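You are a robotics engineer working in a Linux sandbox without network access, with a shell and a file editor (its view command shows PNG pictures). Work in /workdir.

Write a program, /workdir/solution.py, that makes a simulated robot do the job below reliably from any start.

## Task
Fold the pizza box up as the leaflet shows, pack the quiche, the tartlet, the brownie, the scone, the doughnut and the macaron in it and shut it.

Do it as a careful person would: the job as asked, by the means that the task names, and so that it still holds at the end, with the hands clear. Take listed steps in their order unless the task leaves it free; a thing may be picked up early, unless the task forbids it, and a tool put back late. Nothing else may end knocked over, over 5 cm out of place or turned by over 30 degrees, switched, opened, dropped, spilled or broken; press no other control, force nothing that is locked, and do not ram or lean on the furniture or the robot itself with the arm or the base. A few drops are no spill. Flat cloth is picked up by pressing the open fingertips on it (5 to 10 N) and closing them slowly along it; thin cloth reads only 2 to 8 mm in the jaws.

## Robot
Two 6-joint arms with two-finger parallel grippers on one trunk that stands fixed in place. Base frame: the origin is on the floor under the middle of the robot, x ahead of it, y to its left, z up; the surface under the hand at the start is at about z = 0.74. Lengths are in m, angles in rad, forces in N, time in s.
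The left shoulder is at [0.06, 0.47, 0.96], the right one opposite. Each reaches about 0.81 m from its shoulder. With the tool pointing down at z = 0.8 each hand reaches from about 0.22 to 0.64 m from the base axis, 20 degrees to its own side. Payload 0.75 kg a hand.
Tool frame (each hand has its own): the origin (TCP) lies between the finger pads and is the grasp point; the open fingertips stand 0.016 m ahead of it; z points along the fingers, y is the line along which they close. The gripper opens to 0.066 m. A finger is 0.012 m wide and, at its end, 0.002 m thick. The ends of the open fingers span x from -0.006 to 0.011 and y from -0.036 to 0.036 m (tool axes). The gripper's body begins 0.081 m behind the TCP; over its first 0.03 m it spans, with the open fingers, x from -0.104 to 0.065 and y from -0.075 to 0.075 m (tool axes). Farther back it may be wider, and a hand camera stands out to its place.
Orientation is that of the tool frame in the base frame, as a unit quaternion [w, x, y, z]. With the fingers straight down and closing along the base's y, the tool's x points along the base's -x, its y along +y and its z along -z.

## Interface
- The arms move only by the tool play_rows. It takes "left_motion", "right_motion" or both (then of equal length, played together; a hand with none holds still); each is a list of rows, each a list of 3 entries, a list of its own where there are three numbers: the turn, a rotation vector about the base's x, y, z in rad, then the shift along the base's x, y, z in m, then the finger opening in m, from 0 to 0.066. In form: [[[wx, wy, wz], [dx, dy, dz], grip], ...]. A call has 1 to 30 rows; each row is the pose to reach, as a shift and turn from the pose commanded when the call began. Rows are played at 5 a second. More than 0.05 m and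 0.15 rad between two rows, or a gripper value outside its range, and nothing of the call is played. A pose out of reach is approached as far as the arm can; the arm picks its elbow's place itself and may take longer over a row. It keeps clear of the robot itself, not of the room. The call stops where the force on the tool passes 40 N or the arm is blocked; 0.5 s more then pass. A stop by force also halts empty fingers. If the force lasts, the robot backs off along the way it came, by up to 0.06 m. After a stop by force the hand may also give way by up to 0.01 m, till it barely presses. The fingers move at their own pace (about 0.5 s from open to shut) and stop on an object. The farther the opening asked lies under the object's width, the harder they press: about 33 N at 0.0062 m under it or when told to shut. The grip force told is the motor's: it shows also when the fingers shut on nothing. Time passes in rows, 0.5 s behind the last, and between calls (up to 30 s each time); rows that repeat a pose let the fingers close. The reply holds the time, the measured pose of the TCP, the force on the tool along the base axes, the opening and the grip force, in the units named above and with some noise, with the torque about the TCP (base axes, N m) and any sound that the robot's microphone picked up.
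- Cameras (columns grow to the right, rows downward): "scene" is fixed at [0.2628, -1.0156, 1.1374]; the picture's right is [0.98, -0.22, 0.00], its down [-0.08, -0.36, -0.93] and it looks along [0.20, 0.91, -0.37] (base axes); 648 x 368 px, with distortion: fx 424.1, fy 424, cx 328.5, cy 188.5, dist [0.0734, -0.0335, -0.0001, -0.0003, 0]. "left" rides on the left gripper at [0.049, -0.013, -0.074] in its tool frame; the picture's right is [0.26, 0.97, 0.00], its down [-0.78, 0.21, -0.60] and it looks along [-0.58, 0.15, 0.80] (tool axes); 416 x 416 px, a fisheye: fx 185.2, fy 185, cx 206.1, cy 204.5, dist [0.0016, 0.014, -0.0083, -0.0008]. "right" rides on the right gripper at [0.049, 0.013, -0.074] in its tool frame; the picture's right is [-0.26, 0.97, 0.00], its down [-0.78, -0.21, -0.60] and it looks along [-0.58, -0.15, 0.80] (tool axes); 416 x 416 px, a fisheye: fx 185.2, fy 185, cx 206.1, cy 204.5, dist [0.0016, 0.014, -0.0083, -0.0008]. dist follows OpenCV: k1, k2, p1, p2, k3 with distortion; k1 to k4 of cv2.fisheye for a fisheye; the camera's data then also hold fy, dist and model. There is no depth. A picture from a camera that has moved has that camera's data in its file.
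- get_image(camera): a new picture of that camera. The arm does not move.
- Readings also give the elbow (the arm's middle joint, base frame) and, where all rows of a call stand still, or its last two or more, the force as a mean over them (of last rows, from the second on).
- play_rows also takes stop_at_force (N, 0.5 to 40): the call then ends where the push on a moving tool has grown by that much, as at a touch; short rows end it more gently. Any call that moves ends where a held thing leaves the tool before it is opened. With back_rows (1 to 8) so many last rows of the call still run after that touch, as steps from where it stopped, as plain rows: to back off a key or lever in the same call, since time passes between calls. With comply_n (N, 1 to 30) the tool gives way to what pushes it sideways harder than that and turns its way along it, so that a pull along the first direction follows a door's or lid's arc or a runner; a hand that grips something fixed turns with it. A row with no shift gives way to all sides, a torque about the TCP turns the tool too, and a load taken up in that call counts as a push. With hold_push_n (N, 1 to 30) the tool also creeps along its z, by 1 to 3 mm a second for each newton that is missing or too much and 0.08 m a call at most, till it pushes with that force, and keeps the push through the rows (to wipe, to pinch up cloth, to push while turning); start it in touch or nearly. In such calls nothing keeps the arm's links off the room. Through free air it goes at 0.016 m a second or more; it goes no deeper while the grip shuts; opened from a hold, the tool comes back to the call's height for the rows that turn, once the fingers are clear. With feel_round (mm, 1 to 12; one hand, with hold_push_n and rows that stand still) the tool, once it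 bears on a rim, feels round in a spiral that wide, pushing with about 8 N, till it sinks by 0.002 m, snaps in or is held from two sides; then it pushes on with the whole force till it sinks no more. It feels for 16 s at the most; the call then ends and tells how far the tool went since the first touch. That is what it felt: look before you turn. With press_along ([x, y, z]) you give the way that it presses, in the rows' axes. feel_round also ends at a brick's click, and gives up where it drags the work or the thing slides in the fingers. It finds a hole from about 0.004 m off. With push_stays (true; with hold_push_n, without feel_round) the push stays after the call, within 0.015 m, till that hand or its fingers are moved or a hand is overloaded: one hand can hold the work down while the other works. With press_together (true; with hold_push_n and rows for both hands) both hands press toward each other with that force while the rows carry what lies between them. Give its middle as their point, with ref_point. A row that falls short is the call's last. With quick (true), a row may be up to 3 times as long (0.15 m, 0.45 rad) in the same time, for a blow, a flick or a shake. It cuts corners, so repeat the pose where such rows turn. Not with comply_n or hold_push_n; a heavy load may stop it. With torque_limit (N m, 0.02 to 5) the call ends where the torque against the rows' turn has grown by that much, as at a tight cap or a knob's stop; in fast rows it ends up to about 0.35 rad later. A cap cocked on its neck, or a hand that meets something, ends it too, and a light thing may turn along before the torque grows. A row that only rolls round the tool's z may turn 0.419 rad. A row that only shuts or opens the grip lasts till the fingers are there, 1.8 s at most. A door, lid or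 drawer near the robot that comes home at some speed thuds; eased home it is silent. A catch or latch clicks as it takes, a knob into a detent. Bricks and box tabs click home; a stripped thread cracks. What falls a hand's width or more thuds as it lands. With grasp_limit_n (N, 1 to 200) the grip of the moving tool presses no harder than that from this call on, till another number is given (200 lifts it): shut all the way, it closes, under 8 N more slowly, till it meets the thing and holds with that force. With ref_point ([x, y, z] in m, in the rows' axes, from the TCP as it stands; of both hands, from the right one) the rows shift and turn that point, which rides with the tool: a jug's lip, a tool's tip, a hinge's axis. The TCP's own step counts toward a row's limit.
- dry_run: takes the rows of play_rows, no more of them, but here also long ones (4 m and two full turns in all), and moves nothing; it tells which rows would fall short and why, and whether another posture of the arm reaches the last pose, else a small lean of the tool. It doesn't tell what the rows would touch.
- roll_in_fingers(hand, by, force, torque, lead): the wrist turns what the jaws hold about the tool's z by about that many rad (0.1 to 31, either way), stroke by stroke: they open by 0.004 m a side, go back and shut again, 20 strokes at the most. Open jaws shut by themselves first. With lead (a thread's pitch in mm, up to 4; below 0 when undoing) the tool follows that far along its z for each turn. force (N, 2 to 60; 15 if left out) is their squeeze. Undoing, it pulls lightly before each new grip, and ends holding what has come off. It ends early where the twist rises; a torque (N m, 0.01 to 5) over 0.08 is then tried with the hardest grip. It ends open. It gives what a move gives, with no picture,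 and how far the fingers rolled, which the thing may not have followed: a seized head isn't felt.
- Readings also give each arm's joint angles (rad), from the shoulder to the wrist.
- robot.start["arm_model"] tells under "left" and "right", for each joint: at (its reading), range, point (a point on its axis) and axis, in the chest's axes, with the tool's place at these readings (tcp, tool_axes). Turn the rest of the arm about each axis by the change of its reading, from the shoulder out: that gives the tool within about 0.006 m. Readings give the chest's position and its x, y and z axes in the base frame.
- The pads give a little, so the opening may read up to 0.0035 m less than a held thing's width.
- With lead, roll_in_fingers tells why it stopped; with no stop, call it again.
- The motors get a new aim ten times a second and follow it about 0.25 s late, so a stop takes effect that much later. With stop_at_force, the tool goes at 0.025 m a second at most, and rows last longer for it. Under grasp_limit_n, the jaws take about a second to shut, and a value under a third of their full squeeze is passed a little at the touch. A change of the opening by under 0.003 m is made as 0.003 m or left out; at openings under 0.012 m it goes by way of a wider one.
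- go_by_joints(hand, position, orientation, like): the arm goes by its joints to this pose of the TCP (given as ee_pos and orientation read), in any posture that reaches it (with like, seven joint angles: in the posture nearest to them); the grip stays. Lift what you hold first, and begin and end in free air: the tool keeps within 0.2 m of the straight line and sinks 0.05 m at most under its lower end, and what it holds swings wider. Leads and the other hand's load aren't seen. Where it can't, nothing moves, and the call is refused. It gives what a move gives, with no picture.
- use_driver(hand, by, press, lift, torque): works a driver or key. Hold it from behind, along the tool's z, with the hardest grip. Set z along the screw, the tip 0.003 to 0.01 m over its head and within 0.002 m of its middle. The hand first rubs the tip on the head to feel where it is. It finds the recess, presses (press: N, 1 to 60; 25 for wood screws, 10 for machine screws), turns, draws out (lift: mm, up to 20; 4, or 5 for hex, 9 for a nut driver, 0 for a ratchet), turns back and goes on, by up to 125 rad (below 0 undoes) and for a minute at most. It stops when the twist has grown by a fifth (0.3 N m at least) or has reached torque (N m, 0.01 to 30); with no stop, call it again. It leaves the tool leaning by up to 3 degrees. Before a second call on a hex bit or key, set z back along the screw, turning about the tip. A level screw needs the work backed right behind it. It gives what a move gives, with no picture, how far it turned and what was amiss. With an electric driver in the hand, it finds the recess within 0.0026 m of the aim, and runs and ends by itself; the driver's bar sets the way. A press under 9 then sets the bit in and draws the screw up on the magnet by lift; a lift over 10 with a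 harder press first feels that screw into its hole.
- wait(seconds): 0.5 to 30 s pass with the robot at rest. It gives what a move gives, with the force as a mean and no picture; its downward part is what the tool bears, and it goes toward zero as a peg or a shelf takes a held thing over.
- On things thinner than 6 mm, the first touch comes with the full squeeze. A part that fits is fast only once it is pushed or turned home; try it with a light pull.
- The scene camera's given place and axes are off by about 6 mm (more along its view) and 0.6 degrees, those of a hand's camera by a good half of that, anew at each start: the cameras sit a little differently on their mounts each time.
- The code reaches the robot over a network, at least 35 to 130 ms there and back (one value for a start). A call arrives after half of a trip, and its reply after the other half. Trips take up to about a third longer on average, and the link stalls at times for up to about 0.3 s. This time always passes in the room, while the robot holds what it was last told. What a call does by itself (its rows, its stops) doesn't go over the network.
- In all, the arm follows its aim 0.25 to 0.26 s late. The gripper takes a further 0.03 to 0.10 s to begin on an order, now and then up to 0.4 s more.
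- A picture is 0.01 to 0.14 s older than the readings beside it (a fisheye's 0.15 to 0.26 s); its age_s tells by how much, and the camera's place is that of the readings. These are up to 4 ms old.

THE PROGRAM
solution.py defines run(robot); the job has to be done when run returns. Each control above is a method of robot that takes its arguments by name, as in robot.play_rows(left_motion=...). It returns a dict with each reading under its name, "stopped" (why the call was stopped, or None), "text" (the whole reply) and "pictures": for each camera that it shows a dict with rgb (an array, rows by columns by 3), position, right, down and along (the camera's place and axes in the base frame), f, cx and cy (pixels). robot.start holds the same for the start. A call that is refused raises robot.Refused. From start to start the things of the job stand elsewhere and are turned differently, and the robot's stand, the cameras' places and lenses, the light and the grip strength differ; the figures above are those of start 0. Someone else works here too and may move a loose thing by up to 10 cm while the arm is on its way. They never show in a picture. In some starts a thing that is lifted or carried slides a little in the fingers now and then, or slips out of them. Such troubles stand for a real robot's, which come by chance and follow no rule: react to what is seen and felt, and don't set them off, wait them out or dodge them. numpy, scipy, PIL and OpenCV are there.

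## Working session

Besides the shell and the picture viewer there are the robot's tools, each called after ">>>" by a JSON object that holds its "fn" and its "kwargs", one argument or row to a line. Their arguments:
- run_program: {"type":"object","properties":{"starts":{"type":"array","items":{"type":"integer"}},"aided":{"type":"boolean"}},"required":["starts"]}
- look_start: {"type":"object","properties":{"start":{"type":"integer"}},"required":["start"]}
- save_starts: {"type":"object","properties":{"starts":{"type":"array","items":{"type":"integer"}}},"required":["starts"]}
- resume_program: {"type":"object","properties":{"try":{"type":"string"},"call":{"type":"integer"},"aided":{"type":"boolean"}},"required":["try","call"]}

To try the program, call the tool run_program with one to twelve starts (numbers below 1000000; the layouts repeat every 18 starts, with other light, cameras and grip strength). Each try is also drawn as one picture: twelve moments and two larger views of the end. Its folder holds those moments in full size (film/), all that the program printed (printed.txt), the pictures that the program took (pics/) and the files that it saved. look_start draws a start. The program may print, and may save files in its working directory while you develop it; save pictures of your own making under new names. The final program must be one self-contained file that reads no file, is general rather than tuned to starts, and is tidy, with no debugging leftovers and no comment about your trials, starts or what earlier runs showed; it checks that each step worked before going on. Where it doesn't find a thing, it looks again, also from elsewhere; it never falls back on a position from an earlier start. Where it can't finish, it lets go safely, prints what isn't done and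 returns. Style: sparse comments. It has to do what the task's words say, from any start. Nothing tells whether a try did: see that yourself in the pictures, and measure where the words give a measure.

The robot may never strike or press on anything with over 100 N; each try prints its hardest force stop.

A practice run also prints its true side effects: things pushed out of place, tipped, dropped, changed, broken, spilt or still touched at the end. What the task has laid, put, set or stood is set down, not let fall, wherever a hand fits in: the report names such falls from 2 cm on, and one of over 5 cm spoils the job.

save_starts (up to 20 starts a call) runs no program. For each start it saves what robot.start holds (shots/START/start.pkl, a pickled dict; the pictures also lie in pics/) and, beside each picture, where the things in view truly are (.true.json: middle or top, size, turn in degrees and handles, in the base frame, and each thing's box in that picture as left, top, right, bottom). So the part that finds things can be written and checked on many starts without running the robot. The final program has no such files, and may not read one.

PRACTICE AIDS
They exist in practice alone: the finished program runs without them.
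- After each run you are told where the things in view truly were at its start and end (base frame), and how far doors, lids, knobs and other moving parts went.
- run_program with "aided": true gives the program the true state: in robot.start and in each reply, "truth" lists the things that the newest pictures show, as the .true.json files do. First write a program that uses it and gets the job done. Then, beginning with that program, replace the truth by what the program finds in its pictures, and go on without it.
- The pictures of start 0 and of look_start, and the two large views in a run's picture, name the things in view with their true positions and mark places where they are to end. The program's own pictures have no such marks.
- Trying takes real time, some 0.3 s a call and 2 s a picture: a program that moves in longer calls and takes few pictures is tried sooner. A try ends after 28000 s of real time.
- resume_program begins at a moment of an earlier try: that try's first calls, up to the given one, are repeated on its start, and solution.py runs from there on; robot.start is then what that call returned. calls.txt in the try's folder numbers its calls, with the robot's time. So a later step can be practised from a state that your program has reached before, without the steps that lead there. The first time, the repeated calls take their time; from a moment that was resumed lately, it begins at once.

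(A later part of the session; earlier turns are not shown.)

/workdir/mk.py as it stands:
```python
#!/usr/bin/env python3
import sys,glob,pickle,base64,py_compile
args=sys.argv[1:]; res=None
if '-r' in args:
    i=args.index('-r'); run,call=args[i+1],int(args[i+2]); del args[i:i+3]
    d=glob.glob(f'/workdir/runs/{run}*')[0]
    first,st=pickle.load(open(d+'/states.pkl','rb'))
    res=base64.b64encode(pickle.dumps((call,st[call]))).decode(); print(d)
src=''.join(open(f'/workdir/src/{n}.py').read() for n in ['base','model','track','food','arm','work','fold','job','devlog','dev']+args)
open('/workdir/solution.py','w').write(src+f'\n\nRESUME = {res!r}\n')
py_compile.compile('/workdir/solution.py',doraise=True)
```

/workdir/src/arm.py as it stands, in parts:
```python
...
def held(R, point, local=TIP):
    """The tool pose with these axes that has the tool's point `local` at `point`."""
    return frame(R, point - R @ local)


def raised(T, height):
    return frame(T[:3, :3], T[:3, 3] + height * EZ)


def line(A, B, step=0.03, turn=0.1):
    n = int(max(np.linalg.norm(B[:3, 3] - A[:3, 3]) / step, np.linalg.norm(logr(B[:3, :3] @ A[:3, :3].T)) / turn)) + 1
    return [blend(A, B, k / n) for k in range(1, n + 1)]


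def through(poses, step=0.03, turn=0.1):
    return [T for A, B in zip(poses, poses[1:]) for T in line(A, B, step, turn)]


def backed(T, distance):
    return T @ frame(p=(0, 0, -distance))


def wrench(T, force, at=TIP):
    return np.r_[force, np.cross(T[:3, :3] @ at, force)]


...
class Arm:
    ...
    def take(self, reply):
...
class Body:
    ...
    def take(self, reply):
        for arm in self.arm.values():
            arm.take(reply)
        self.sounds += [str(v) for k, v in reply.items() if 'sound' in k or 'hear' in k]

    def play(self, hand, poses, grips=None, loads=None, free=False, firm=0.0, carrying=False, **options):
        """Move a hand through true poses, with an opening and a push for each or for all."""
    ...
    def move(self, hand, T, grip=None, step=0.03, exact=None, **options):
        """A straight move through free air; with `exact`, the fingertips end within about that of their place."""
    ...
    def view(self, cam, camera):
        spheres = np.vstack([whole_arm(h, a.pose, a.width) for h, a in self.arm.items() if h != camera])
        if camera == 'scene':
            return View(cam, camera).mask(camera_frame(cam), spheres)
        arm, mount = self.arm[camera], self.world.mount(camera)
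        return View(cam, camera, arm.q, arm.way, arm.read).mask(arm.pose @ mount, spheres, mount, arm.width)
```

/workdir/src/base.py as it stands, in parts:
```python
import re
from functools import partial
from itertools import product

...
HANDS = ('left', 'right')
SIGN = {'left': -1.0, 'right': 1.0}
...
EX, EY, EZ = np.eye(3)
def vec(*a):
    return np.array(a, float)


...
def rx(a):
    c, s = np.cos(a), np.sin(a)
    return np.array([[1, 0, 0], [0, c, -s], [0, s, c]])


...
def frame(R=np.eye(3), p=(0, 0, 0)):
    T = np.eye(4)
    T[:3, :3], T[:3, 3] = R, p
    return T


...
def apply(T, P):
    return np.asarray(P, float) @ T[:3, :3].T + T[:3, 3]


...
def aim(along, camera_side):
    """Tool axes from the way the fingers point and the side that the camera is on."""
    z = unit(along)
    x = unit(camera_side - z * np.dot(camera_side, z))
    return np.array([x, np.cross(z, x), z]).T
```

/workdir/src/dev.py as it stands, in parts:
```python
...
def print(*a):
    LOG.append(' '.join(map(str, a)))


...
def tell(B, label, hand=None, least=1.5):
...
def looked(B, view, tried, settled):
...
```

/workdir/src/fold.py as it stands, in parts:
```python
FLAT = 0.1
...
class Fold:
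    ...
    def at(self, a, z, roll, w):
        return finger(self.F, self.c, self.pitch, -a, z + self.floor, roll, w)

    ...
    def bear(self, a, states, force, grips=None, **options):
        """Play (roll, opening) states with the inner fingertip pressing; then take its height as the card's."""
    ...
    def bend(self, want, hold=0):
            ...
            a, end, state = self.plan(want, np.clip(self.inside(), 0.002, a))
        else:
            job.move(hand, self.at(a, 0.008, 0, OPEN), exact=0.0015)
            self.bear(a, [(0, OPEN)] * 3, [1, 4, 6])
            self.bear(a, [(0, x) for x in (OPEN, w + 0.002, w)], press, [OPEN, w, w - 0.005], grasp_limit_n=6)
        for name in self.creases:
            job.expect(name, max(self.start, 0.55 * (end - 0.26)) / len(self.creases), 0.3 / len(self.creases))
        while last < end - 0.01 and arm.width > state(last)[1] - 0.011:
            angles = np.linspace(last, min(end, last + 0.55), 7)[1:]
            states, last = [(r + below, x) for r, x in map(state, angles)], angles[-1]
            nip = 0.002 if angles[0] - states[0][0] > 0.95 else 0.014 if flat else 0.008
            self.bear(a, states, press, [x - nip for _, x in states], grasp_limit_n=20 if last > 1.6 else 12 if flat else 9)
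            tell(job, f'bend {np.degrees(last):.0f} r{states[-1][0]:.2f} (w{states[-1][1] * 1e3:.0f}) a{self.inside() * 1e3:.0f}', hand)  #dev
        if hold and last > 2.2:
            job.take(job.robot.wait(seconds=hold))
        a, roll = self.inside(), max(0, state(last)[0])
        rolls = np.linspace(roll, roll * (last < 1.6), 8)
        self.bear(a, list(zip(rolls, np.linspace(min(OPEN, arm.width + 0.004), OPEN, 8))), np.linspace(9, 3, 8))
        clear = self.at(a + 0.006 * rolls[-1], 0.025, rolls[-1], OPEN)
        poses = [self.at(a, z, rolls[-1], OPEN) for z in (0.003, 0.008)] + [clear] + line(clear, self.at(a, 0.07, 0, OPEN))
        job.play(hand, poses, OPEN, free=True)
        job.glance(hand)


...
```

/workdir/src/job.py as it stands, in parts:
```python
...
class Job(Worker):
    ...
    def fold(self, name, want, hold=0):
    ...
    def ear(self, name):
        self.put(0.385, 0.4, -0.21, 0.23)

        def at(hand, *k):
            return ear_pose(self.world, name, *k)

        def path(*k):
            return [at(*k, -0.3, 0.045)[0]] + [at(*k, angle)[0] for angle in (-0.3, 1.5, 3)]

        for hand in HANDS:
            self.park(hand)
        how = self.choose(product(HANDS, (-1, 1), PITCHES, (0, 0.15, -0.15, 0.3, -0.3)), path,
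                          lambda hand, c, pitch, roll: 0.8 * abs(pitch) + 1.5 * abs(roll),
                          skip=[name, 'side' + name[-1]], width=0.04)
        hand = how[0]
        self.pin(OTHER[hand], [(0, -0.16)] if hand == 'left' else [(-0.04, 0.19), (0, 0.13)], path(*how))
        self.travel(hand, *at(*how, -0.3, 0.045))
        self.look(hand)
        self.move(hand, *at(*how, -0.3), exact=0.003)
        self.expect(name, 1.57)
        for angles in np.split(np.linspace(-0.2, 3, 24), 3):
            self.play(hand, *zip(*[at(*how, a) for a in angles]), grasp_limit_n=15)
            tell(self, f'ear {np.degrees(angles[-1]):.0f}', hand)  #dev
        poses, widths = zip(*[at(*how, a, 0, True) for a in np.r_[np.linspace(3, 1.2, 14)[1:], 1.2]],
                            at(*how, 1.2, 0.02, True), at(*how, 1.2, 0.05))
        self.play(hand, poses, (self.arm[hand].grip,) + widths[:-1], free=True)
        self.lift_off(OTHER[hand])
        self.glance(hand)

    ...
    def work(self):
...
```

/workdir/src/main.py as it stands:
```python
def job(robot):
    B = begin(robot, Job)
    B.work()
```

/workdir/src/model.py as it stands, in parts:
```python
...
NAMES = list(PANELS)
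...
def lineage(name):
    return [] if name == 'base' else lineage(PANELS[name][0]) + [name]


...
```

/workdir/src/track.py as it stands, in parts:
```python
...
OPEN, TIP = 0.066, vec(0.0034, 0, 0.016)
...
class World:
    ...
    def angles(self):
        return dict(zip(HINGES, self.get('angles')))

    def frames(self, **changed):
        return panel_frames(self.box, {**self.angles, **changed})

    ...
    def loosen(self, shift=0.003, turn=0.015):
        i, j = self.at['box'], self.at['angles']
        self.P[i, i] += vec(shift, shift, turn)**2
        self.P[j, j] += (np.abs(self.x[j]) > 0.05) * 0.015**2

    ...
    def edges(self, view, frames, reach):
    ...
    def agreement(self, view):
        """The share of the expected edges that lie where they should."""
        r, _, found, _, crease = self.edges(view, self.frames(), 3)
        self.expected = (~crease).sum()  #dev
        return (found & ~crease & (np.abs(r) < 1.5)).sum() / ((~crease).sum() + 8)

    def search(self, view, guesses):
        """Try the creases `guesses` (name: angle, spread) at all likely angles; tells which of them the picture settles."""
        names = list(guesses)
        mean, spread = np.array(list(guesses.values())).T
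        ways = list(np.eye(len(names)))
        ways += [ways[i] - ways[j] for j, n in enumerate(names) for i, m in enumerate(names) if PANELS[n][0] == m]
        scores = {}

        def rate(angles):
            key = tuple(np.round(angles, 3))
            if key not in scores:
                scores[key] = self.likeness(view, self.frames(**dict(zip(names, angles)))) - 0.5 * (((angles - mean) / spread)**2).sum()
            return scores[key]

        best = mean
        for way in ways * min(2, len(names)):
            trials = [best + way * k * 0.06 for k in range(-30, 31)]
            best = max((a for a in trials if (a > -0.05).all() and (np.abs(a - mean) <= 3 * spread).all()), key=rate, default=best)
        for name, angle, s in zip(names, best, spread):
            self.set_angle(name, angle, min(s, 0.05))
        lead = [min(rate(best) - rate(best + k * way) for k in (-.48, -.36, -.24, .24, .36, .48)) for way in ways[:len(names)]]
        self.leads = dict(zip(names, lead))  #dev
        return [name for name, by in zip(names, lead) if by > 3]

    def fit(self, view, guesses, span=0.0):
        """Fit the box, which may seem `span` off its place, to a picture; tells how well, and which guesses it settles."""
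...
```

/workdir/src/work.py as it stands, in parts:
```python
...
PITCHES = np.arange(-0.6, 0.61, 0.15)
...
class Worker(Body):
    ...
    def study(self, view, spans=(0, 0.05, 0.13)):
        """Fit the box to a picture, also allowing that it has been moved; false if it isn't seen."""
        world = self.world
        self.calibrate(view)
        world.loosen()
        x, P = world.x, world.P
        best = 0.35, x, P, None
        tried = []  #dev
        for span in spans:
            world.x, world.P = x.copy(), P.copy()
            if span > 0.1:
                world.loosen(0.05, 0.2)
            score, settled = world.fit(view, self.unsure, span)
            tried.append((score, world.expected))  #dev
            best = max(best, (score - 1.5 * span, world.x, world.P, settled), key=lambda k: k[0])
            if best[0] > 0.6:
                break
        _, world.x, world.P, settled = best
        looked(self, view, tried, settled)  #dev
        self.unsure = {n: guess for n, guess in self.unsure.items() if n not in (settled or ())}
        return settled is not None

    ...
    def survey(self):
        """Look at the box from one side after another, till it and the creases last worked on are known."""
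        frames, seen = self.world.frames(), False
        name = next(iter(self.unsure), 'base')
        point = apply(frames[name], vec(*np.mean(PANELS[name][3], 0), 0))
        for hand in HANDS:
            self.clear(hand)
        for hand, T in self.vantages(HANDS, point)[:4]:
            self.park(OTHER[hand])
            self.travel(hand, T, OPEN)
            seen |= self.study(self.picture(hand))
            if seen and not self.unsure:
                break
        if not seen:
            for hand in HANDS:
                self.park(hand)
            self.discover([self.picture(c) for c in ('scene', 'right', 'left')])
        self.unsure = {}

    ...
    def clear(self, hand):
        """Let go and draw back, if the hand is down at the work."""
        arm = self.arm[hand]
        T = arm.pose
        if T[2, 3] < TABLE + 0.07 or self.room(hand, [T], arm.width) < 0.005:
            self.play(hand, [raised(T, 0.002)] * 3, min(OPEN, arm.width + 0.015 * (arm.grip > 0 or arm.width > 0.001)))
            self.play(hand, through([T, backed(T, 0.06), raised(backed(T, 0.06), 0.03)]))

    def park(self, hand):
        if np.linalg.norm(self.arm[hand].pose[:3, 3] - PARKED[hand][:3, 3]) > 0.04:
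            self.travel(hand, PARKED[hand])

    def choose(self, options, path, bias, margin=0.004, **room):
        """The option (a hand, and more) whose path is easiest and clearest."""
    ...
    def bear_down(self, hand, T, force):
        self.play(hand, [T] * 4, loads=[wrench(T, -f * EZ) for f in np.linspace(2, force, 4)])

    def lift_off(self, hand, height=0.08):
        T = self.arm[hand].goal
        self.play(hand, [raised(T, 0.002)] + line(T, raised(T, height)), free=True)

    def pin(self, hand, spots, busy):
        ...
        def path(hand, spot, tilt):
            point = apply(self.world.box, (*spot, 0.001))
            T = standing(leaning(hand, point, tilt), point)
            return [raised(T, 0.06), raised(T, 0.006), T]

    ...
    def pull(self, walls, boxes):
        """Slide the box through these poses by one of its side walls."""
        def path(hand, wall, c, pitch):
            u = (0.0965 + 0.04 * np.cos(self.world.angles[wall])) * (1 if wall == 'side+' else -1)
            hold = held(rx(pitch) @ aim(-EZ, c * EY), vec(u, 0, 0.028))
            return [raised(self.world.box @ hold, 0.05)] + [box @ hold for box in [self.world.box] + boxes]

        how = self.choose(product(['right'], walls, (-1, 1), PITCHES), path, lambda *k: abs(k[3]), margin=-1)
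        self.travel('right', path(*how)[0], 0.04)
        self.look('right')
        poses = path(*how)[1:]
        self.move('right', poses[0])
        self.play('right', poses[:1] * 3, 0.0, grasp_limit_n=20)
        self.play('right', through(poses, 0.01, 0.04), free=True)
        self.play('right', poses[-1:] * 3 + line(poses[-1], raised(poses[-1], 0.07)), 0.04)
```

```bash
cd /workdir && cat src/f6.py src/e32.py
```

```text
def on_wall(W, z, c, lean, v=.097):
    R = rx(lean) @ aim(-EZ, c * EY)
    return W.box @ held(R, vec(0, v, z), TIP - .0049 * EX * np.clip(R[2, 0] * 8, -1, 1))


def hold_wall(B, h, lean, force=12):
    W = B.world
    c = min((-1, 1), key=lambda c: strain(h, [on_wall(W, z, c, lean) for z in (.09, .05)]))
    print('wall', c, strain(h, [on_wall(W, z, c, lean) for z in (.09, .05)]))
    B.travel(h, on_wall(W, .09, c, lean), OPEN); look(B, h)
    B.move(h, on_wall(W, .06, c, lean), exact=.0015)
    T = on_wall(W, .051, c, lean)
    B.play(h, [T] * 4, OPEN, [wrench(T, -f * EZ) for f in np.linspace(2, force, 4)]); full(B, 'wall', h)


def on_lid(back, lid, r):
    return .05 * along(back) + r * along(back + lid) + .0015 * outward(back + lid)


def lift_lid(B, h):
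    W, arm = B.world, B.arm[h]
    def at(k, c, pitch, out=0):
        back, lid = W.angles['back'] + k * (1.05 - W.angles['back']), W.angles['lid'] + k * (.25 - W.angles['lid'])
        a = back + lid + W.angles['flap']
        return finger(crease(W, 'back'), c, pitch, *(on_lid(back, lid, .1935) - .0015 * outward(back + lid) + (.018 + out) * along(a)), a - np.pi / 2, 0)
    how = min(itertools.product((-1, 1), np.arange(-.6, .61, .15)), key=lambda k: strain(h, [at(0, *k, .05), at(0, *k), at(.5, *k), at(1, *k)]) + abs(k[1]))
    print('lift', how, strain(h, [at(0, *how, .05), at(0, *how), at(.5, *how), at(1, *how)]))
    B.travel(h, at(0, *how, .05)); look(B, h)
    B.move(h, at(0, *how), exact=.003)
    B.play(h, [arm.goal] * 8, 0.0, grasp_limit_n=12); full(B, 'gripped', h)
    for a in (0, .5):
        B.play(h, [at(k, *how) for k in np.linspace(a, a + .5, 8)[1:]]); full(B, 'lifted', h)
    B.play(h, [at(k, *how) for k in np.linspace(1, .2, 10)[1:]])
    B.play(h, [arm.goal] * 3 + [at(.2, *how, o) for o in (.02, .04, .06)], .04, free=True)
    W.set_angle('back', .2); W.set_angle('lid', 0, .03); look(B, h); full(B, 'off', h); look(B, 'scene'); full(B, 'off', h)


def lid_push(W, total, r, c, pitch):
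    lid = max(min(.2, total - .25), 0, total - 1.57)
    tilt = np.interp(total, [.1, .4, 1.6, 2.2, 3], [.95, .85, .15, .15, 0])
    tip = on_lid(total - lid, lid, r)
    tip[1] = max(tip[1], .004)
    return finger(crease(W, 'back'), c, pitch, *(tip - OPEN * along(-tilt)), -tilt, OPEN)


def swing(B, h):
    W, arm = B.world, B.arm[h]
    t0 = W.angles['back'] + W.angles['lid']
    print('lid rests', t0)
    if t0 < .06: return
    ts = np.linspace(t0 - .07, 2.15, 9)
    def path(k): return [lid_push(W, t, .175, *k) for t in ts]
    how = min(itertools.product((-1, 1), np.arange(-.6, .61, .15)), key=lambda k: strain(h, path(k)) + 2 * abs(k[1]))
    B.how = how
    print('swing', how, strain(h, path(how)))
    B.travel(h, raised(lid_push(W, ts[0], .26, *how), .03), OPEN); look(B, h)
    B.move(h, lid_push(W, ts[0], .22, *how), exact=.003)
    B.move(h, lid_push(W, ts[0], .175, *how)); full(B, 'under', h)
    marks = [ts[0], .9, 1.7, 2.15]
    for a, b in zip(marks, marks[1:]):
        if not B.play(h, [lid_push(W, t, .175, *how) for t in np.linspace(a, b, 10)[1:]], firm=.5): return
        B.picture(h); full(B, f'lid {np.degrees(b):.0f}', h)
        if B.miss(h) > .015: return


def let_go(B, h, how):
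    W = B.world
    B.take(B.robot.wait(seconds=5))
    B.play(h, [lid_push(W, t, r, *how) for t, r in np.r_[np.linspace((2.15, .175), (1.45, .18), 9)[1:], np.linspace((1.45, .18), (1.3, .25), 5)[1:]]], free=True)
    W.set_angle('back', 1.0); W.set_angle('lid', .2); look(B, h); full(B, 'off', h); print(np.degrees([W.angles['back'], W.angles['lid'], W.angles['flap']]))


def clamp(B, h):
    W, arm = B.world, B.arm[h]
    b0, l0 = W.angles['back'], W.angles['lid']
    def at(total, c, pitch, out=0):
        lid = max(l0, total - 1.57)
        tilt = np.interp(total, [1, 1.6, 2.6], [1.05, .75, .65])
        return finger(crease(W, 'back'), c, pitch, *(on_lid(total - lid, lid, .06) + (out + .001) * outward(total)), -tilt, OPEN)
    def path(k): return [at(b0 + l0, *k, .05)] + [at(t, *k) for t in np.linspace(b0 + l0, 2.7, 6)]
    how = min(itertools.product((-1, 1), np.arange(-.6, .61, .15)), key=lambda k: strain(h, path(k)) + 2 * abs(k[1]))
    print('clamp', how, strain(h, path(how)))
    B.travel(h, at(b0 + l0, *how, .06), OPEN); look(B, h); print(np.degrees([W.angles['back'], W.angles['lid'], W.angles['flap']]))
    b0, l0 = W.angles['back'], W.angles['lid']
    if b0 < .6: raise Trouble('fell')
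    B.move(h, at(b0 + l0, *how, .005), exact=.003)
    marks = [b0 + l0, 1.8, 2.2, 2.5, 2.7]
    for a, b in zip(marks, marks[1:]):
        if not B.play(h, [at(t, *how) for t in np.linspace(a, b, 8)[1:]], firm=.6): return
        B.picture(h); full(B, f'lid {np.degrees(b):.0f}', h)
        if b == 2.5:
            L = B.arm['left']
            B.play('left', [raised(L.goal, .003)] + line(L.goal, frame(p=(0, .06, .06)) @ L.goal), free=True)
    W.set_angle('back', 1.55, .05); W.set_angle('lid', 1.1, .08)


def tuck(B, h, stop):
    W, arm = B.world, B.arm[h]
    def at(rho, rise, tilt, c, pitch):
        tip = .05 * along(W.angles['back']) + rho * along(np.pi - rise)
        return finger(crease(W, 'back'), c, pitch, *tip, -tilt + 2 * tilt, OPEN)
    def start():
        s, d = .195 + .021 * np.cos(W.angles['flap']), .021 * np.sin(W.angles['flap'])
        return np.hypot(s, d), np.pi - W.angles['back'] - W.angles['lid'] - np.arctan2(d, s)
    def path(k):
        rho, rise = start()
        return [at(rho + .03, rise, .5, *k), at(.187, rise, .5, *k), at(.187, .02, .65, *k), at(.215, .02, 0, *k)]
    how = min(itertools.product((-1, 1), np.arange(-.6, .61, .15)), key=lambda k: strain(h, path(k)) + abs(k[1]))
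    print('tuck', how, strain(h, path(how)))
    if strain(h, path(how)) > 1.5: return
    B.travel(h, raised(path(how)[0], .03), OPEN); look(B, h); print(np.degrees([W.angles['back'], W.angles['lid'], W.angles['flap']]))
    rho, rise = start()
    if rise > .6: raise Trouble('open')
    B.move(h, at(rho + .008, rise, .5, *how), exact=.002); full(B, 'before', h)
    def go(label, states, force):
        P = [at(*k, *how) for k in states]
        way = [unit(apply(crease(W, 'back'), vec(0, 0, .05)) - T[:3, 3]) for T in P]
        B.play(h, P, OPEN, [wrench(T, f * d, TIP - how[0] * OPEN / 2 * EY) for T, f, d in zip(P, np.broadcast_to(force, len(P)), way)], firm=.5)
        B.picture(h); full(B, label, [h, stop])
    go('in', np.linspace((rho + .004, rise, .5), (.187, rise - .03, .5), 7), np.linspace(0, 7, 7))
    go('down', np.linspace((.187, rise - .03, .5), (.187, .16, .6), 8)[1:], 7)
    go('down', np.linspace((.187, .16, .6), (.187, .02, .65), 5)[1:], 7)
    go('roll', np.linspace((.187, .02, .65), (.21, .03, .1), 8)[1:], np.linspace(6, 0, 7))
    T = at(.218, 0, .03, *how)
    B.play(h, line(arm.goal, T, .004) + [T] * 2, OPEN, wrench(T, -8 * EZ, TIP + how[0] * OPEN / 2 * EY)); full(B, 'press', h)
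    B.play(h, line(T, raised(T, .1), .01), free=True); B.picture(h); full(B, 'off', h)
    B.move(stop, B.arm[stop].goal @ frame(p=(0, 0, -.1)))
    B.picture('scene')
    B.take(B.robot.wait(seconds=30)); full(B, 'later', h)


def stroke(B, h):
    W, arm = B.world, B.arm[h]
    t0 = W.angles['back'] + W.angles['lid']
    def at(t, c, pitch, r=None):
        lid = max(min(.2, t - .25), 0, t - 1.57)
        tilt = np.interp(t, [t0, .5, 1.2, 1.9, 2.6], [.88, 1.05, 1.0, .75, .65])
        r = r or np.interp(t, [t0, .5, 1.2, 1.9], [.178, .165, .15, .06])
        w = np.interp(t, [1.1, 1.8], [0, OPEN])
        tip = on_lid(t - lid, lid, r) + .001 * outward(t)
        tip[1] = max(tip[1], .005)
        return finger(crease(W, 'back'), c, pitch, *tip, -tilt, w), w
    ts = np.linspace(t0 - .15, 2.7, 12)
    def path(k): return [at(t, *k)[0] for t in ts]
    how = min(itertools.product((-1, 1), np.arange(-.6, .61, .15)), key=lambda k: strain(h, path(k)) + 2 * abs(k[1]))
    print('stroke', t0, how, strain(h, path(how)))
    B.travel(h, raised(at(ts[0], *how, .25)[0], .03), 0.0); look(B, h, False)
    B.move(h, at(ts[0], *how, .215)[0], exact=.003)
    B.move(h, at(ts[0], *how)[0]); full(B, 'under', h)
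    marks = [ts[0], .6, 1.2, 1.9, 2.2, 2.5, 2.7]
    for a, b in zip(marks, marks[1:]):
        P, ws = zip(*[at(t, *how) for t in np.linspace(a, b, 9)[1:]])
        if not B.play(h, P, ws, firm=.5): return
        B.picture('left'); full(B, f'lid {np.degrees(b):.0f}', h)
        if b == 2.5:
            L = B.arm['left']
            B.play('left', [raised(L.goal, .003)] + line(L.goal, frame(p=(0, .06, .06)) @ L.goal), free=True)
    W.set_angle('back', 1.55, .05); W.set_angle('lid', 1.1, .08)


def clamp_at(W, t, r=.055):
    tip = on_lid(1.57, t - 1.57, r) + .001 * outward(t)
    tilt = np.arccos(min(.95, (.003 - tip[0]) / OPEN))
    return finger(crease(W, 'back'), -1, 0, *tip, -tilt, OPEN)


def job(robot):
    B = begin(robot); W = B.world; h = 'left'; arm = B.arm[h]
    def at(rho, rise, c, pitch, tilt=.65):
        return finger(crease(W, 'back'), c, pitch, *(vec(0, .05) + rho * along(np.pi - rise)), tilt, 0)
    def path(k): return [at(.25, .3, *k), at(.189, .25, *k), at(.189, .03, *k)]
    how = min(itertools.product((-1, 1), np.arange(-.6, .61, .15)), key=lambda k: strain(h, path(k)) + abs(k[1]))
    print(how, strain(h, path(how)))
    B.travel(h, at(.25, .3, *how), 0.0); look(B, h, False); full(B, 'look', h)
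    t = 1.57 + W.angles['lid']
    B.play('right', [clamp_at(W, x) for x in np.linspace(t, 2.79, 5)], firm=.5)
    look(B, h, False); full(B, 'lower', 'right')
    off = 2.79 - 1.57 - W.angles['lid']
    rise = 1.57 - W.angles['lid'] - .147
    B.move(h, at(.215, rise, *how), exact=.002)
    B.play(h, [at(r, rise, *how) for r in np.linspace(.215, .189, 6)], firm=.3); B.picture(h); full(B, 'in', [h, 'right'])
    for k, x in enumerate(np.linspace(rise, .03, 5)[1:]):
        B.play('right', [clamp_at(W, np.pi - x - .147 + off)] * 2, firm=.5)
        B.play(h, [at(.189, x, *how)] * 2, firm=.5); B.picture(h); full(B, f'down {x:.2f}', [h, 'right'])
    T = clamp_at(W, np.pi - .14 + off)
    B.play('right', [T] * 3, loads=wrench(T, -8 * EZ), firm=.3); B.picture(h); full(B, 'more', [h, 'right'])
    B.play(h, [at(r, .04, *how) for r in np.linspace(.189, .225, 6)], free=True); B.picture(h); full(B, 'out', [h, 'right'])
    B.move(h, at(.23, .3, *how)); look(B, h, False); full(B, 'up', [h, 'right'])
    if W.angles['lid'] < 1.38: return
    B.move(h, at(.175, .3, *how, .4))
    P = [at(.175, x, *how, .4) for x in np.linspace(.2, 0, 8)]
    B.play(h, P + P[-1:] * 2, loads=wrench(P[-1], -6 * EZ)); B.picture(h); full(B, 'press', [h, 'right'])
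    B.move('right', backed(raised(B.arm['right'].goal, .01), .08))
    B.move(h, raised(arm.goal, .1), step=.01); look(B, h, False); full(B, 'free', h)
    B.take(B.robot.wait(seconds=30)); B.picture(h); full(B, 'later', h)
```

```bash
cd /workdir && ls runs | tail -15; for r in 050 051 052 053 054; do echo "--- $r"; ls runs/${r}*; cat runs/${r}*/printed.txt | cut -c1-220 | tail -22; done
```

```text
041_start15
042_start15
043_start15
044_start15
045_start15
046_start15
047_start15
048_start15
049_start15
050_start15
051_start15
052_start3
053_start3
054_start3
055_start3
--- 050
calls.txt
film
film.png
log.pkl
pics
printed.txt
solution.py
states.pkl
stroke 0.19234392402067152 (-1, np.float64(1.1102230246251565e-16)) 0
609 under: s+=89 s-=89 w+=88 w-=95 front=90 top=81 inner=98 lid=-2 flap=77 box(430,-118,741,-13,t0) r(-0,0,1) w0 g9 F(1,-1,-2)
611 lid 34: lid=3 r(1,-1,0) w0 g8 F(1,-1,-2)
613 lid 69: lid=10 r(2,-1,2) w10 g0 F(-1,-1,-1)
615 lid 109: be+=90 be-=90 back=90 lid=14 r(2,-3,-1) w65 g0 F(-2,-4,1)
617 lid 126: lid=34 r(2,-1,-0) w65 g0 F(-2,-3,1)
619 lid 143: lid=51 r(2,-1,0) w65 g0 F(-2,-4,1)
622 lid 155: lid=59 box(429,-112,741,-13,t0) r(-0,2,2) w66 g0 F(-2,-1,2)
tuck (1, np.float64(0.4500000000000003)) 0.7831393051315454
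[90.531  59.5528 77.7401]
628 before: l(1,-1,2) w66 g0 F(2,-3,-0)
630 in: lid=61 flap=121 l(-7,-4,-6) w66 g0 F(-2,6,1) r(0,3,2) w66 g0 F(-1,-0,1)
632 down: flap=96 l(-11,-14,2) w66 g0 F(1,-2,1) r(0,3,2) w66 g0 F(-1,-1,2)
634 down: lid=70 box(432,-111,741,-12,t0) l(-5,-8,4) w66 g0 F(-0,-0,2) r(0,3,2) w66 g0 F(-1,-0,1)
636 roll: be+=91 be-=91 lid=52 flap=93 box(440,-109,741,-13,t0) l(4,-34,64) w66 g1 F(-9,10,23) r(2,5,8) w66 g1 F(-7,-8,15)
637 press: be+=96 be-=96 lid=50 l(4,-44,78) w66 g1 F(-8,11,31)
639 off: be+=90 be-=90 back=89 lid=41 flap=96 box(444,-51,742,-14,t0) l(-5,-6,1) w66 g0 F(-0,-0,-2)
642 later: back=86 box(446,-51,746,-13,t2) l(-3,-6,9) w66 g0 F(-1,-1,-1)
--- 051
calls.txt
film
film.png
log.pkl
pics
printed.txt
solution.py
states.pkl
(-1, np.float64(0.30000000000000016)) 0.027753764422799865
625 look: be+=90 be-=90 w+=88 front=90 top=81 back=90 lid=60 flap=78 box(430,-112,741,-13,t0) l(1,-1,2) w0 g17 F(4,-3,-1)
627 lower: inner=98 lid=66 box(426,-108,741,-13,t0) r(-1,2,2) w66 g1 F(-2,-1,3)
631 in: fe-=90 lid=66 flap=99 l(3,5,-0) w0 g16 F(-3,4,-1) r(-1,3,2) w66 g0 F(-2,-2,2)
634 down 0.21: lid=73 flap=103 l(1,1,2) w0 g16 F(1,0,1) r(-1,0,-1) w66 g0 F(-2,-2,2)
637 down 0.15: s+=89 lid=76 flap=100 l(0,1,-1) w0 g16 F(0,0,1) r(0,-0,-0) w66 g0 F(-2,-2,1)
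640 down 0.09: back=90 lid=80 flap=103 l(0,-1,2) w0 g16 F(0,1,2) r(0,-1,-1) w66 g0 F(-2,-2,2)
643 down 0.03: lid=82 flap=101 l(1,-1,1) w0 g16 F(1,-0,2) r(1,-1,1) w66 g0 F(-1,-1,1)
645 more: be+=90 be-=90 lid=88 flap=100 box(425,-111,741,-13,t0) l(0,0,-1) w0 g17 F(1,0,0) r(-0,-2,-3) w66 g1 F(0,-1,6)
647 out: lid=90 flap=95 l(-0,-1,-1) w0 g17 F(3,-3,-1) r(-1,-2,-5) w66 g1 F(1,-0,2)
649 up: l(-0,1,1) w0 g17 F(-1,-0,-2) r(-1,-2,-5) w66 g0 F(-0,-0,4)
652 press: lid=92 l(-0,3,-3) w0 g17 F(-2,2,10) r(-2,-2,-6) w66 g0 F(1,-1,1)
655 free: be+=89 be-=89 back=82 lid=61 l(3,3,-1) w0 g17 F(-1,-0,-1)
657 later: w-=95 l(6,2,9) w0 g16 F(1,-1,-1)
--- 052
calls.txt
film
film.png
log.pkl
log.txt
pics
printed.txt
solution.py
states.pkl
595 calls, cpu 83
Traceback (most recent call last):
  File "solution.py", line 1760, in run
    job(robot)
    ~~~^^^^^^^
  File "solution.py", line 1771, in job
    B.work()
    ~~~~~~^^
  File "solution.py", line 1631, in work
    self.attempt(name, lambda: self.angle(name) > 1.3, partial(self.side, name))
    ~~~~~~~~~~~~^^^^^^^^^^^^^^^^^^^^^^^^^^^^^^^^^^^^^^^^^^^^^^^^^^^^^^^^^^^^^^^^
  File "solution.py", line 1147, in attempt
    raise Failed(what)
<run_path>.Failed: side+

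--- 053
calls.txt
film
film.png
log.pkl
log.txt
pics
printed.txt
solution.py
states.pkl
398 calls, cpu 7
   r 0.08: 8.5 in(-3.0,0.8) out(48.7,5.1) w51.9 g4.9 F[ 7.  3. 17.]
   r 0.12: 10.8 in(-2.9,0.7) out(48.6,7.1) w51.9 g4.5 F[ 8.  3. 16.]
   r 0.18: 14.0 in(-3.4,0.8) out(47.4,10.2) w51.7 g4.9 F[ 8.  3. 18.]
   rest 0.1
--- limit 8.5 low -0.07 press 30 floor -0.6
   0.0 in(-1.9,0.9) out(49.0,-2.0) w51.0 g0.2 F[ 9.  2. 14.]
   r -0.02: 0.1 in(-3.0,0.7) out(47.3,-0.1) w50.4 g0.1 F[ 7.  1. 17.]
   rest 0.1
--- 054
calls.txt
film
film.png
log.pkl
log.txt
pics
printed.txt
solution.py
states.pkl
389 calls, cpu 6
--- a 0.003 limit 16 press 30 floor -3.2
   7.7 in(-2.6,-1.7) out(48.4,-3.7) w51.0 g7.0 F[ 7.  2. 16.]
   r 0.02: 12.1 in(-1.6,-1.4) out(46.8,-0.0) w48.4 g16.0 F[ 6.  3. 18.]
   r 0.1: 16.4 in(-0.4,-1.6) out(46.8,3.7) w47.5 g15.6 F[ 6.  2. 17.]
   r 0.16: 19.6 in(0.1,-1.4) out(46.7,6.4) w47.3 g14.7 F[ 7.  2. 18.]
   r 0.22: 22.6 in(0.6,-1.1) out(46.7,9.4) w47.3 g15.0 F[ 8.  2. 17.]
   r 0.28: 25.9 in(0.9,-0.7) out(46.4,12.4) w47.3 g14.5 F[ 8.  2. 19.]
   rest 9.0
```

```bash
cd /workdir && for r in 045 046 047 048 049; do echo "--- $r"; cat runs/${r}*/printed.txt | cut -c1-170 | grep -v "^ " | tail -16; done
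```

```text
--- 045
602 lid 29: lid=1 flap=96 r(2,-0,2) w66 g0 F(-1,-0,-1)
604 lid 52: lid=6 r(1,-0,3) w66 g0 F(1,-1,-2)
606 lid 74: lid=10 r(0,0,-1) w66 g0 F(-3,-1,-0)
608 lid 97: r(1,-1,-0) w66 g0 F(-2,-2,-0)
610 lid 120: lid=28 r(1,-1,2) w66 g0 F(-3,-4,-1)
613 lid 132: lid=33 box(436,-94,741,-12,t0) r(1,-0,2) w66 g0 F(-3,-4,1)
615 lid 143: lid=45 box(437,-91,741,-12,t0) r(-0,0,1) w66 g0 F(-3,-4,-0)
617 lid 155: lid=58 r(-0,0,2) w66 g0 F(-4,-4,0)
619 lid 163: lid=69 r(-1,0,0) w66 g0 F(-4,-5,1)
621 lid 172: lid=80 r(-0,0,-0) w66 g0 F(-2,-3,1)
623 lid 180: s+=89 s-=89 lid=92 r(-1,-2,-4) w66 g0 F(2,1,7)
624 down 4: lid=90 flap=95 r(-0,0,-3) w66 g0 F(2,3,-1)
625 down 10: lid=92 r(-2,-3,-8) w66 g0 F(-0,-0,4)
627 up: lid=83 r(1,1,3) w66 g0 F(-2,-3,-0)
629 off: lid=59 r(-8,-14,-2) w66 g0 F(2,1,-1)
630 later: r(-9,-14,-0) w66 g0 F(1,1,-1)
--- 046
627 held 10: s+=89 w+=88 w-=95 front=90 top=81 inner=98 lid=92 flap=95 box(437,-92,741,-12,t0) r(-2,-3,-8) w66 g0 F(0,0,0)
629 up: lid=62 r(-0,2,0) w66 g0 F(4,4,0)
630 later: r(-0,1,1) w66 g0 F(3,4,0)
633 held 30: lid=92 r(-1,0,0) w66 g0 F(-0,-0,-0)
635 up: lid=64 r(-1,3,-1) w66 g0 F(4,5,0)
636 later: r(-0,1,1) w66 g0 F(3,4,-0)
642 held 120: lid=91 box(435,-96,741,-12,t0) r(1,0,3) w66 g0 F(-0,0,0)
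644 up: lid=65 r(-0,2,-1) w66 g0 F(5,4,0)
645 later: r(-0,1,1) w66 g0 F(3,4,0)
--- 047
620 lid 163: lid=69 r(-0,0,2) w66 g0 F(-3,-5,-1)
623 off: lid=41 box(443,-77,741,-13,t0) r(1,-2,0) w66 g0 F(4,3,-0)
[  0.0413  68.7667 163.2286]
stopped: stopped in row 6 (right hand): the arm was blocked (hand on something outside); the commanded pose is now the measured one
stopped: stopped in row 10 (right hand): the arm was blocked (hand on something outside); the commanded pose is now the measured one
628 stop: be+=90 be-=90 w-=93 back=1 lid=59 flap=172 box(315,-52,745,39,t2) r(0,0,0) w66 g0 F(2,-0,2)
tuck (-1, np.float64(1.1102230246251565e-16)) 3.8501460732259667
[  0.2295  60.3215 172.0281]
635 before: top=81 lid=59 l(26,147,-32) w66 g0 F(0,-0,-0)
637 in: l(22,148,-26) w66 g0 F(-0,-2,0) r(-0,-1,0) w66 g0 F(2,-0,2)
639 down: l(3,-19,8) w66 g0 F(0,0,1) r(-0,-1,1) w66 g0 F(2,0,2)
641 down: l(2,-13,6) w66 g0 F(2,-1,2) r(-0,-1,1) w66 g0 F(3,0,2)
643 roll: lid=57 l(-1,3,-5) w66 g0 F(-1,4,2) r(-0,-1,1) w66 g0 F(2,-0,1)
644 press: inner=98 lid=57 l(-0,-2,-1) w65 g0 F(0,-1,7)
646 off: lid=56 l(0,-1,-2) w66 g0 F(0,1,-2)
649 later: lid=39 flap=109 box(324,-103,766,51,t15) l(-0,-4,7) w66 g0 F(0,-1,-1)
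--- 048
628 lid 143: r(-0,1,-0) w66 g0 F(-2,-1,1)
631 lid 155: r(1,0,1) w66 g0 F(-1,-1,1)
tuck (1, np.float64(0.4500000000000003)) 0.6683285062219768
[ -0.0608  61.442  102.2   ]
637 before: lid=8 l(-89,151,-38) w66 g0 F(1,-3,-1)
639 in: l(-78,154,-37) w66 g0 F(-1,3,-0) r(1,2,1) w66 g0 F(-1,-1,1)
641 down: l(-28,-74,95) w66 g0 F(-2,-9,23) r(-8,2,-12) w66 g0 F(4,6,-18)
643 down: l(-29,-79,111) w66 g1 F(-9,-10,36) r(-11,-0,-20) w66 g0 F(8,11,-30)
stopped: stopped in row 2 (left hand): the force on the tool passed its limit at 45 N (the readings are from after the stop) (hand on the other arm); the commanded pose i
645 roll: l(0,0,0) w66 g0 F(-1,1,-0) r(-14,-0,-25) w66 g0 F(1,1,-1)
stopped: None row 9 (row 9: joint 2 at its end (1 is at the shoulder); short by 0.004 m and 0.017 rad)
647 press: l(0,0,0) w66 g0 F(-11,-2,32)
stopped: None row 1 (row 1: joint 2 at its end (1 is at the shoulder); short by 0.033 m and 0.07 rad)
649 off: l(0,0,0) w66 g0 F(-8,-14,35)
stopped: stopped in row 1 (left hand): the force on the tool passed its limit at 40 N (the readings are from after the stop) (hand on the other arm); the commanded pose i
652 later: l(-0,-0,4) w66 g0 F(-1,3,0)
--- 049
618 off: s+=89 s-=89 fe-=90 front=90 top=81 inner=98 lid=10 flap=78 box(431,-118,741,-13,t0) r(-1,-0,4) w66 g0 F(2,1,1)
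[55.032  14.8375 77.9126]
clamp (-1, np.float64(1.1102230246251565e-16)) 0.028949511817122464
[57.1787  2.6795 98.4   ]
624 lid 103: be+=90 be-=90 r(1,0,-0) w66 g0 F(-2,-2,0)
626 lid 126: r(0,-0,1) w66 g0 F(-2,-1,1)
628 lid 143: r(1,0,-1) w66 g0 F(-1,-1,2)
631 lid 155: r(0,0,1) w66 g0 F(-2,-1,1)
tuck (1, np.float64(0.4500000000000003)) 0.6542737019347822
[-0.5689 59.9769 98.4   ]
Traceback (most recent call last):
<run_path>.Trouble: open
```

```bash
cd /workdir && python3 - <<'EOF'
import re
def sub(path, old, new, count=1):
    s = open(path).read()
    assert old in s, (path, old)
    open(path, 'w').write(s.replace(old, new, count))

# 1, 6, oblique glance
sub('src/fold.py', """            angles = np.linspace(last, min(end, last + 0.55), 7)[1:]
""", """            angles = np.linspace(last, min(end, last + 0.55), 7)[1:] if last > FLAT else np.linspace(last, 0.36, 15)[1:]
""")
sub('src/fold.py', """        if hold and last > 2.2:
            job.take(job.robot.wait(seconds=hold))
""", """        if hold and last > 2.2:
            self.bear(a, states[-1:] * 4, press, states[-1][1] - 0.008)
            tell(job, 'nipped', hand)  #dev
            job.take(job.robot.wait(seconds=hold))
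""")
sub('src/fold.py', "line(clear, self.at(a, 0.07, 0, OPEN))", "through([clear, self.at(a, 0.065, 0, OPEN), self.at(a + 0.05, 0.09, 0, OPEN)])")
# 2
sub('src/track.py', "(np.abs(a - mean) <= 3 * spread).all())", "(np.abs(a - mean) <= 3 * spread).all() and (a - mean < 0.35).all())")
sub('src/track.py', """    def search(self, view, guesses):""", """    def doubtful(self, view):
        \"\"\"The creases of panels that are in view but not where they are thought to be.\"\"\"
        r, _, found, panel, crease = self.edges(view, self.frames(), 3)
        shown, met = [np.bincount(panel[k & ~crease], minlength=len(NAMES)) for k in (True, found & (np.abs(r) < 1.5))]
        lost = [name for name, n, m in zip(NAMES, shown, met) if n >= 12 and m < 0.25 * n]
        return {c for name in lost for c in lineage(name) if self.angles[c] > 0.05}

    def search(self, view, guesses):""")
sub('src/work.py', """        looked(self, view, tried, settled)  #dev
""", """        doubts = world.doubtful(view) - set(self.unsure) if settled is not None and view.hand != 'scene' else ()
        if doubts:
            before, score = (world.x, world.P), world.agreement(view)
            world.x, world.P = world.x.copy(), world.P.copy()
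            was = world.angles  #dev
            world.loosen(0.01, 0.02)
            if world.fit(view, {n: (world.angles[n], 0.3) for n in doubts})[0] < score + 0.05:
                world.x, world.P = before
            print('  doubts', {n: (round(np.degrees(was[n])), round(np.degrees(world.angles[n]))) for n in doubts})  #dev
        looked(self, view, tried, settled)  #dev
""")
# 3
sub('src/work.py', """            u = (0.0965 + 0.04 * np.cos(self.world.angles[wall])) * (1 if wall == 'side+' else -1)
            hold = held(rx(pitch) @ aim(-EZ, c * EY), vec(u, 0, 0.028))
            return [raised(self.world.box @ hold, 0.05)] + [box @ hold for box in [self.world.box] + boxes]
""", """            first, hold = [held(rx(pitch) @ aim(-EZ, c * EY), vec(u if wall == 'side+' else -u, 0, 0.028))
                           for u in (0.0965 + 0.04 * np.cos(self.world.angles[wall]), 0.0965)]
            return [raised(self.world.box @ first, 0.05)] + [box @ hold for box in [self.world.box] + boxes]
""")
sub('src/work.py', """        self.move('right', poses[0])
        self.play('right', poses[:1] * 3, 0.0, grasp_limit_n=20)
""", """        self.play('right', [raised(path(*how)[0], -0.02), poses[0]], free=True)
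        self.play('right', poses[:1] * 3, 0.0, grasp_limit_n=20)
""")
# 4
sub('src/job.py', """        for hand in HANDS:
            self.park(hand)
        how = self.choose(product(HANDS, (-1, 1), PITCHES, (0, 0.15, -0.15, 0.3, -0.3)), path,""", """        for hand in HANDS:
            self.park(hand)
        how = self.choose(product(['right'], (-1, 1), PITCHES, (0, 0.15, -0.15, 0.3, -0.3)), path,""")
sub('src/job.py', "[(0, -0.16)] if hand == 'left' else [(-0.04, 0.19), (0, 0.13)]", "[(0, 0.13), (0, 0.19), (-0.06, 0.19), (0.07, 0.19)]")
# 5
sub('src/base.py', "import re\n", "import re\nfrom contextlib import suppress\n")
sub('src/work.py', """            self.play(hand, [raised(T, 0.002)] * 3, min(OPEN, arm.width + 0.015 * (arm.grip > 0 or arm.width > 0.001)))
            self.play(hand, through([T, backed(T, 0.06), raised(backed(T, 0.06), 0.03)]))
""", """            with suppress(Trouble):
                self.play(hand, [raised(T, 0.002)] * 3, min(OPEN, arm.width + 0.015 * (arm.grip > 0 or arm.width > 0.001)))
            with suppress(Trouble):
                self.play(hand, through([T, backed(T, 0.06), frame(p=(0, -0.02 * SIGN[hand], 0.03)) @ backed(T, 0.06)]))
""")
# 7
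sub('src/work.py', """loads=[wrench(T, -f * EZ) for f in np.linspace(2, force, 4)])
""", """loads=[wrench(T, -f * EZ) for f in np.linspace(2, force, 4)])
        arm = self.arm[hand]
        higher = apply(arm.pose, TIP)[2] - apply(T, TIP)[2]
        if higher < -0.002:
            self.play(hand, [raised(T, max(higher, -0.008))] * 2, loads=wrench(T, -force * EZ))
""")
EOF
./mk.py main
```

```text
(no output)
```

>>> {"fn": "run_program", "kwargs": {
  "starts": [3],
  "aided": true
}}

```text
start 3: the program ran to its end; ended at 316 s after 190 calls; force stops 0; side effects: none; picture: runs/056_start3/film.png
truly, at the start (base frame, m): pizza box middle [0.416, -0.166, 0.741], turned 151.0 degrees; quiche middle [0.541, 0.125, 0.759], turned 76.0 degrees; pizza box inside top [0.415, -0.168, 0.743], turned 151.0 degrees; tartlet middle [0.561, 0.205, 0.759], turned 76.0 degrees; brownie middle [0.461, 0.145, 0.76], turned 76.0 degrees; scone middle [0.481, 0.225, 0.763], turned 76.0 degrees; doughnut middle [0.382, 0.165, 0.761], turned 76.0 degrees; macaron middle [0.402, 0.245, 0.761], turned 76.0 degrees; pizza box right side middle [0.309, -0.107, 0.741], turned to 0.0 degrees (shut 90.0, open 0.0); pizza box right front ear middle [0.371, 0.004, 0.741], turned to 0.0 degrees (shut 90.0, open 0.0); pizza box right back ear middle [0.248, -0.218, 0.741], turned to 0.0 degrees (shut 90.0, open 0.0); pizza box front wall middle [0.477, -0.055, 0.741], turned to -0.0 degrees (shut 90.0, open 0.0); pizza box wall top middle [0.49, -0.03, 0.741], turned to -0.0 degrees (shut 90.0, open 0.0); pastry board middle [0.471, 0.185, 0.745], turned 76.0 degrees; pizza box inner wall middle [0.504, -0.006, 0.741], turned to 0.0 degrees (shut 90.0, open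 0.0); pizza box back wall middle [0.354, -0.277, 0.741], turned to -0.0 degrees (shut 90.0, open 0.0)
truly, at the end (base frame, m): pizza box middle [0.411, -0.297, 0.742], turned 161.0 degrees; quiche middle [0.541, 0.125, 0.759], turned 76.0 degrees; pizza box inside top [0.41, -0.299, 0.743], turned 161.0 degrees; tartlet middle [0.561, 0.205, 0.759], turned 76.0 degrees; brownie middle [0.461, 0.145, 0.76], turned 76.0 degrees; scone middle [0.481, 0.225, 0.763], turned 76.0 degrees; doughnut middle [0.382, 0.165, 0.761], turned 76.0 degrees; macaron middle [0.402, 0.245, 0.761], turned 76.0 degrees; pizza box right side middle [0.315, -0.265, 0.766], turned to 79.9 degrees (shut 90.0, open 0.0); pizza box right back ear middle [0.277, -0.385, 0.767], turned to 5.6 degrees (shut 90.0, open 0.0); pizza box right front ear middle [0.356, -0.144, 0.766], turned to -0.7 degrees (shut 90.0, open 0.0); pizza box back wall middle [0.37, -0.417, 0.742], turned to 0.1 degrees (shut 90.0, open 0.0); pizza box right lid wing middle [0.223, -0.499, 0.742], turned to 0.3 degrees (shut 90.0, open 0.0); pizza box front wall middle [0.452, -0.178, 0.742], turned to -0.3 degrees (shut 90.0, open 0.0); pizza box left side middle [0.504, -0.33, 0.767], turned to 84.1 degrees (shut 90.0, open 0.0); pizza box lid middle [0.33, -0.532, 0.742], turned to -0.0 degrees (shut 90.0, open 0.0)
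truly, parts that move: pizza box right side turns from 90 (shut) to 0 (open) degrees: 0 at the start, 0 to 136.5 on the way, 79.9 at the end; pizza box right front ear turns from 90 (shut) to 0 (open) degrees: 0 at the start, -2.9 to 0 on the way, -0.7 at the end; pizza box right back ear turns from 90 (shut) to 0 (open) degrees: 0 at the start, -2.9 to 14 on the way, 5.6 at the end; pizza box front wall turns from 90 (shut) to 0 (open) degrees: -0 at the start, -5.4 to 0.9 on the way, -0.3 at the end; pizza box wall top turns from 90 (shut) to 0 (open) degrees: -0 at the start, -1.9 to 1.3 on the way, 1.3 at the end; pizza box inner wall turns from 90 (shut) to 0 (open) degrees: 0 at the start, -1.5 to 1.3 on the way, 1.3 at the end; pizza box back wall turns from 90 (shut) to 0 (open) degrees: -0 at the start, -4.4 to 0.5 on the way, 0.1 at the end; pizza box left side turns from 90 (shut) to 0 (open) degrees: 0 at the start, 0 to 143.5 on the way, 84.1 at the end
190 calls, cpu 30
  doubts {'side-': (80, 80)}
Traceback (most recent call last):
  File "solution.py", line 1787, in run
    job(robot)
    ~~~^^^^^^^
  File "solution.py", line 1798, in job
    B.work()
    ~~~~~~^^
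  File "solution.py", line 1660, in work
    self.attempt(name, lambda: self.angle(name) > 1.42, partial(self.ear, name))
    ~~~~~~~~~~~~^^^^^^^^^^^^^^^^^^^^^^^^^^^^^^^^^^^^^^^^^^^^^^^^^^^^^^^^^^^^^^^^
  File "solution.py", line 1156, in attempt
    if done():
       ~~~~^^
  File "solution.py", line 1660, in <lambda>
    self.attempt(name, lambda: self.angle(name) > 1.42, partial(self.ear, name))
                               ~~~~~~~~~~^^^^^^
  File "solution.py", line 1150, in angle
    self.survey()
    ~~~~~~~~~~~^^
  File "solution.py", line 1120, in survey
    seen |= self.study(self.picture(hand))
            ~~~~~~~~~~^^^^^^^^^^^^^^^^^^^^
  File "solution.py", line 1081, in study
    looked(self, view, tried, settled)  #dev
    ~~~~~~^^^^^^^^^^^^^^^^^^^^^^^^^^^^
  File "solution.py", line 1771, in looked
    s += f' [{SHORT[k]}~{est:.0f}' + (f' lead {W.leads[k]:.0f}' if k in B.unsure else '') + (' !' if a and abs(a['now'] - est) > 5 else '') + ']'
                                               ~~~~~~~^^^
KeyError: 'back ear-'
```

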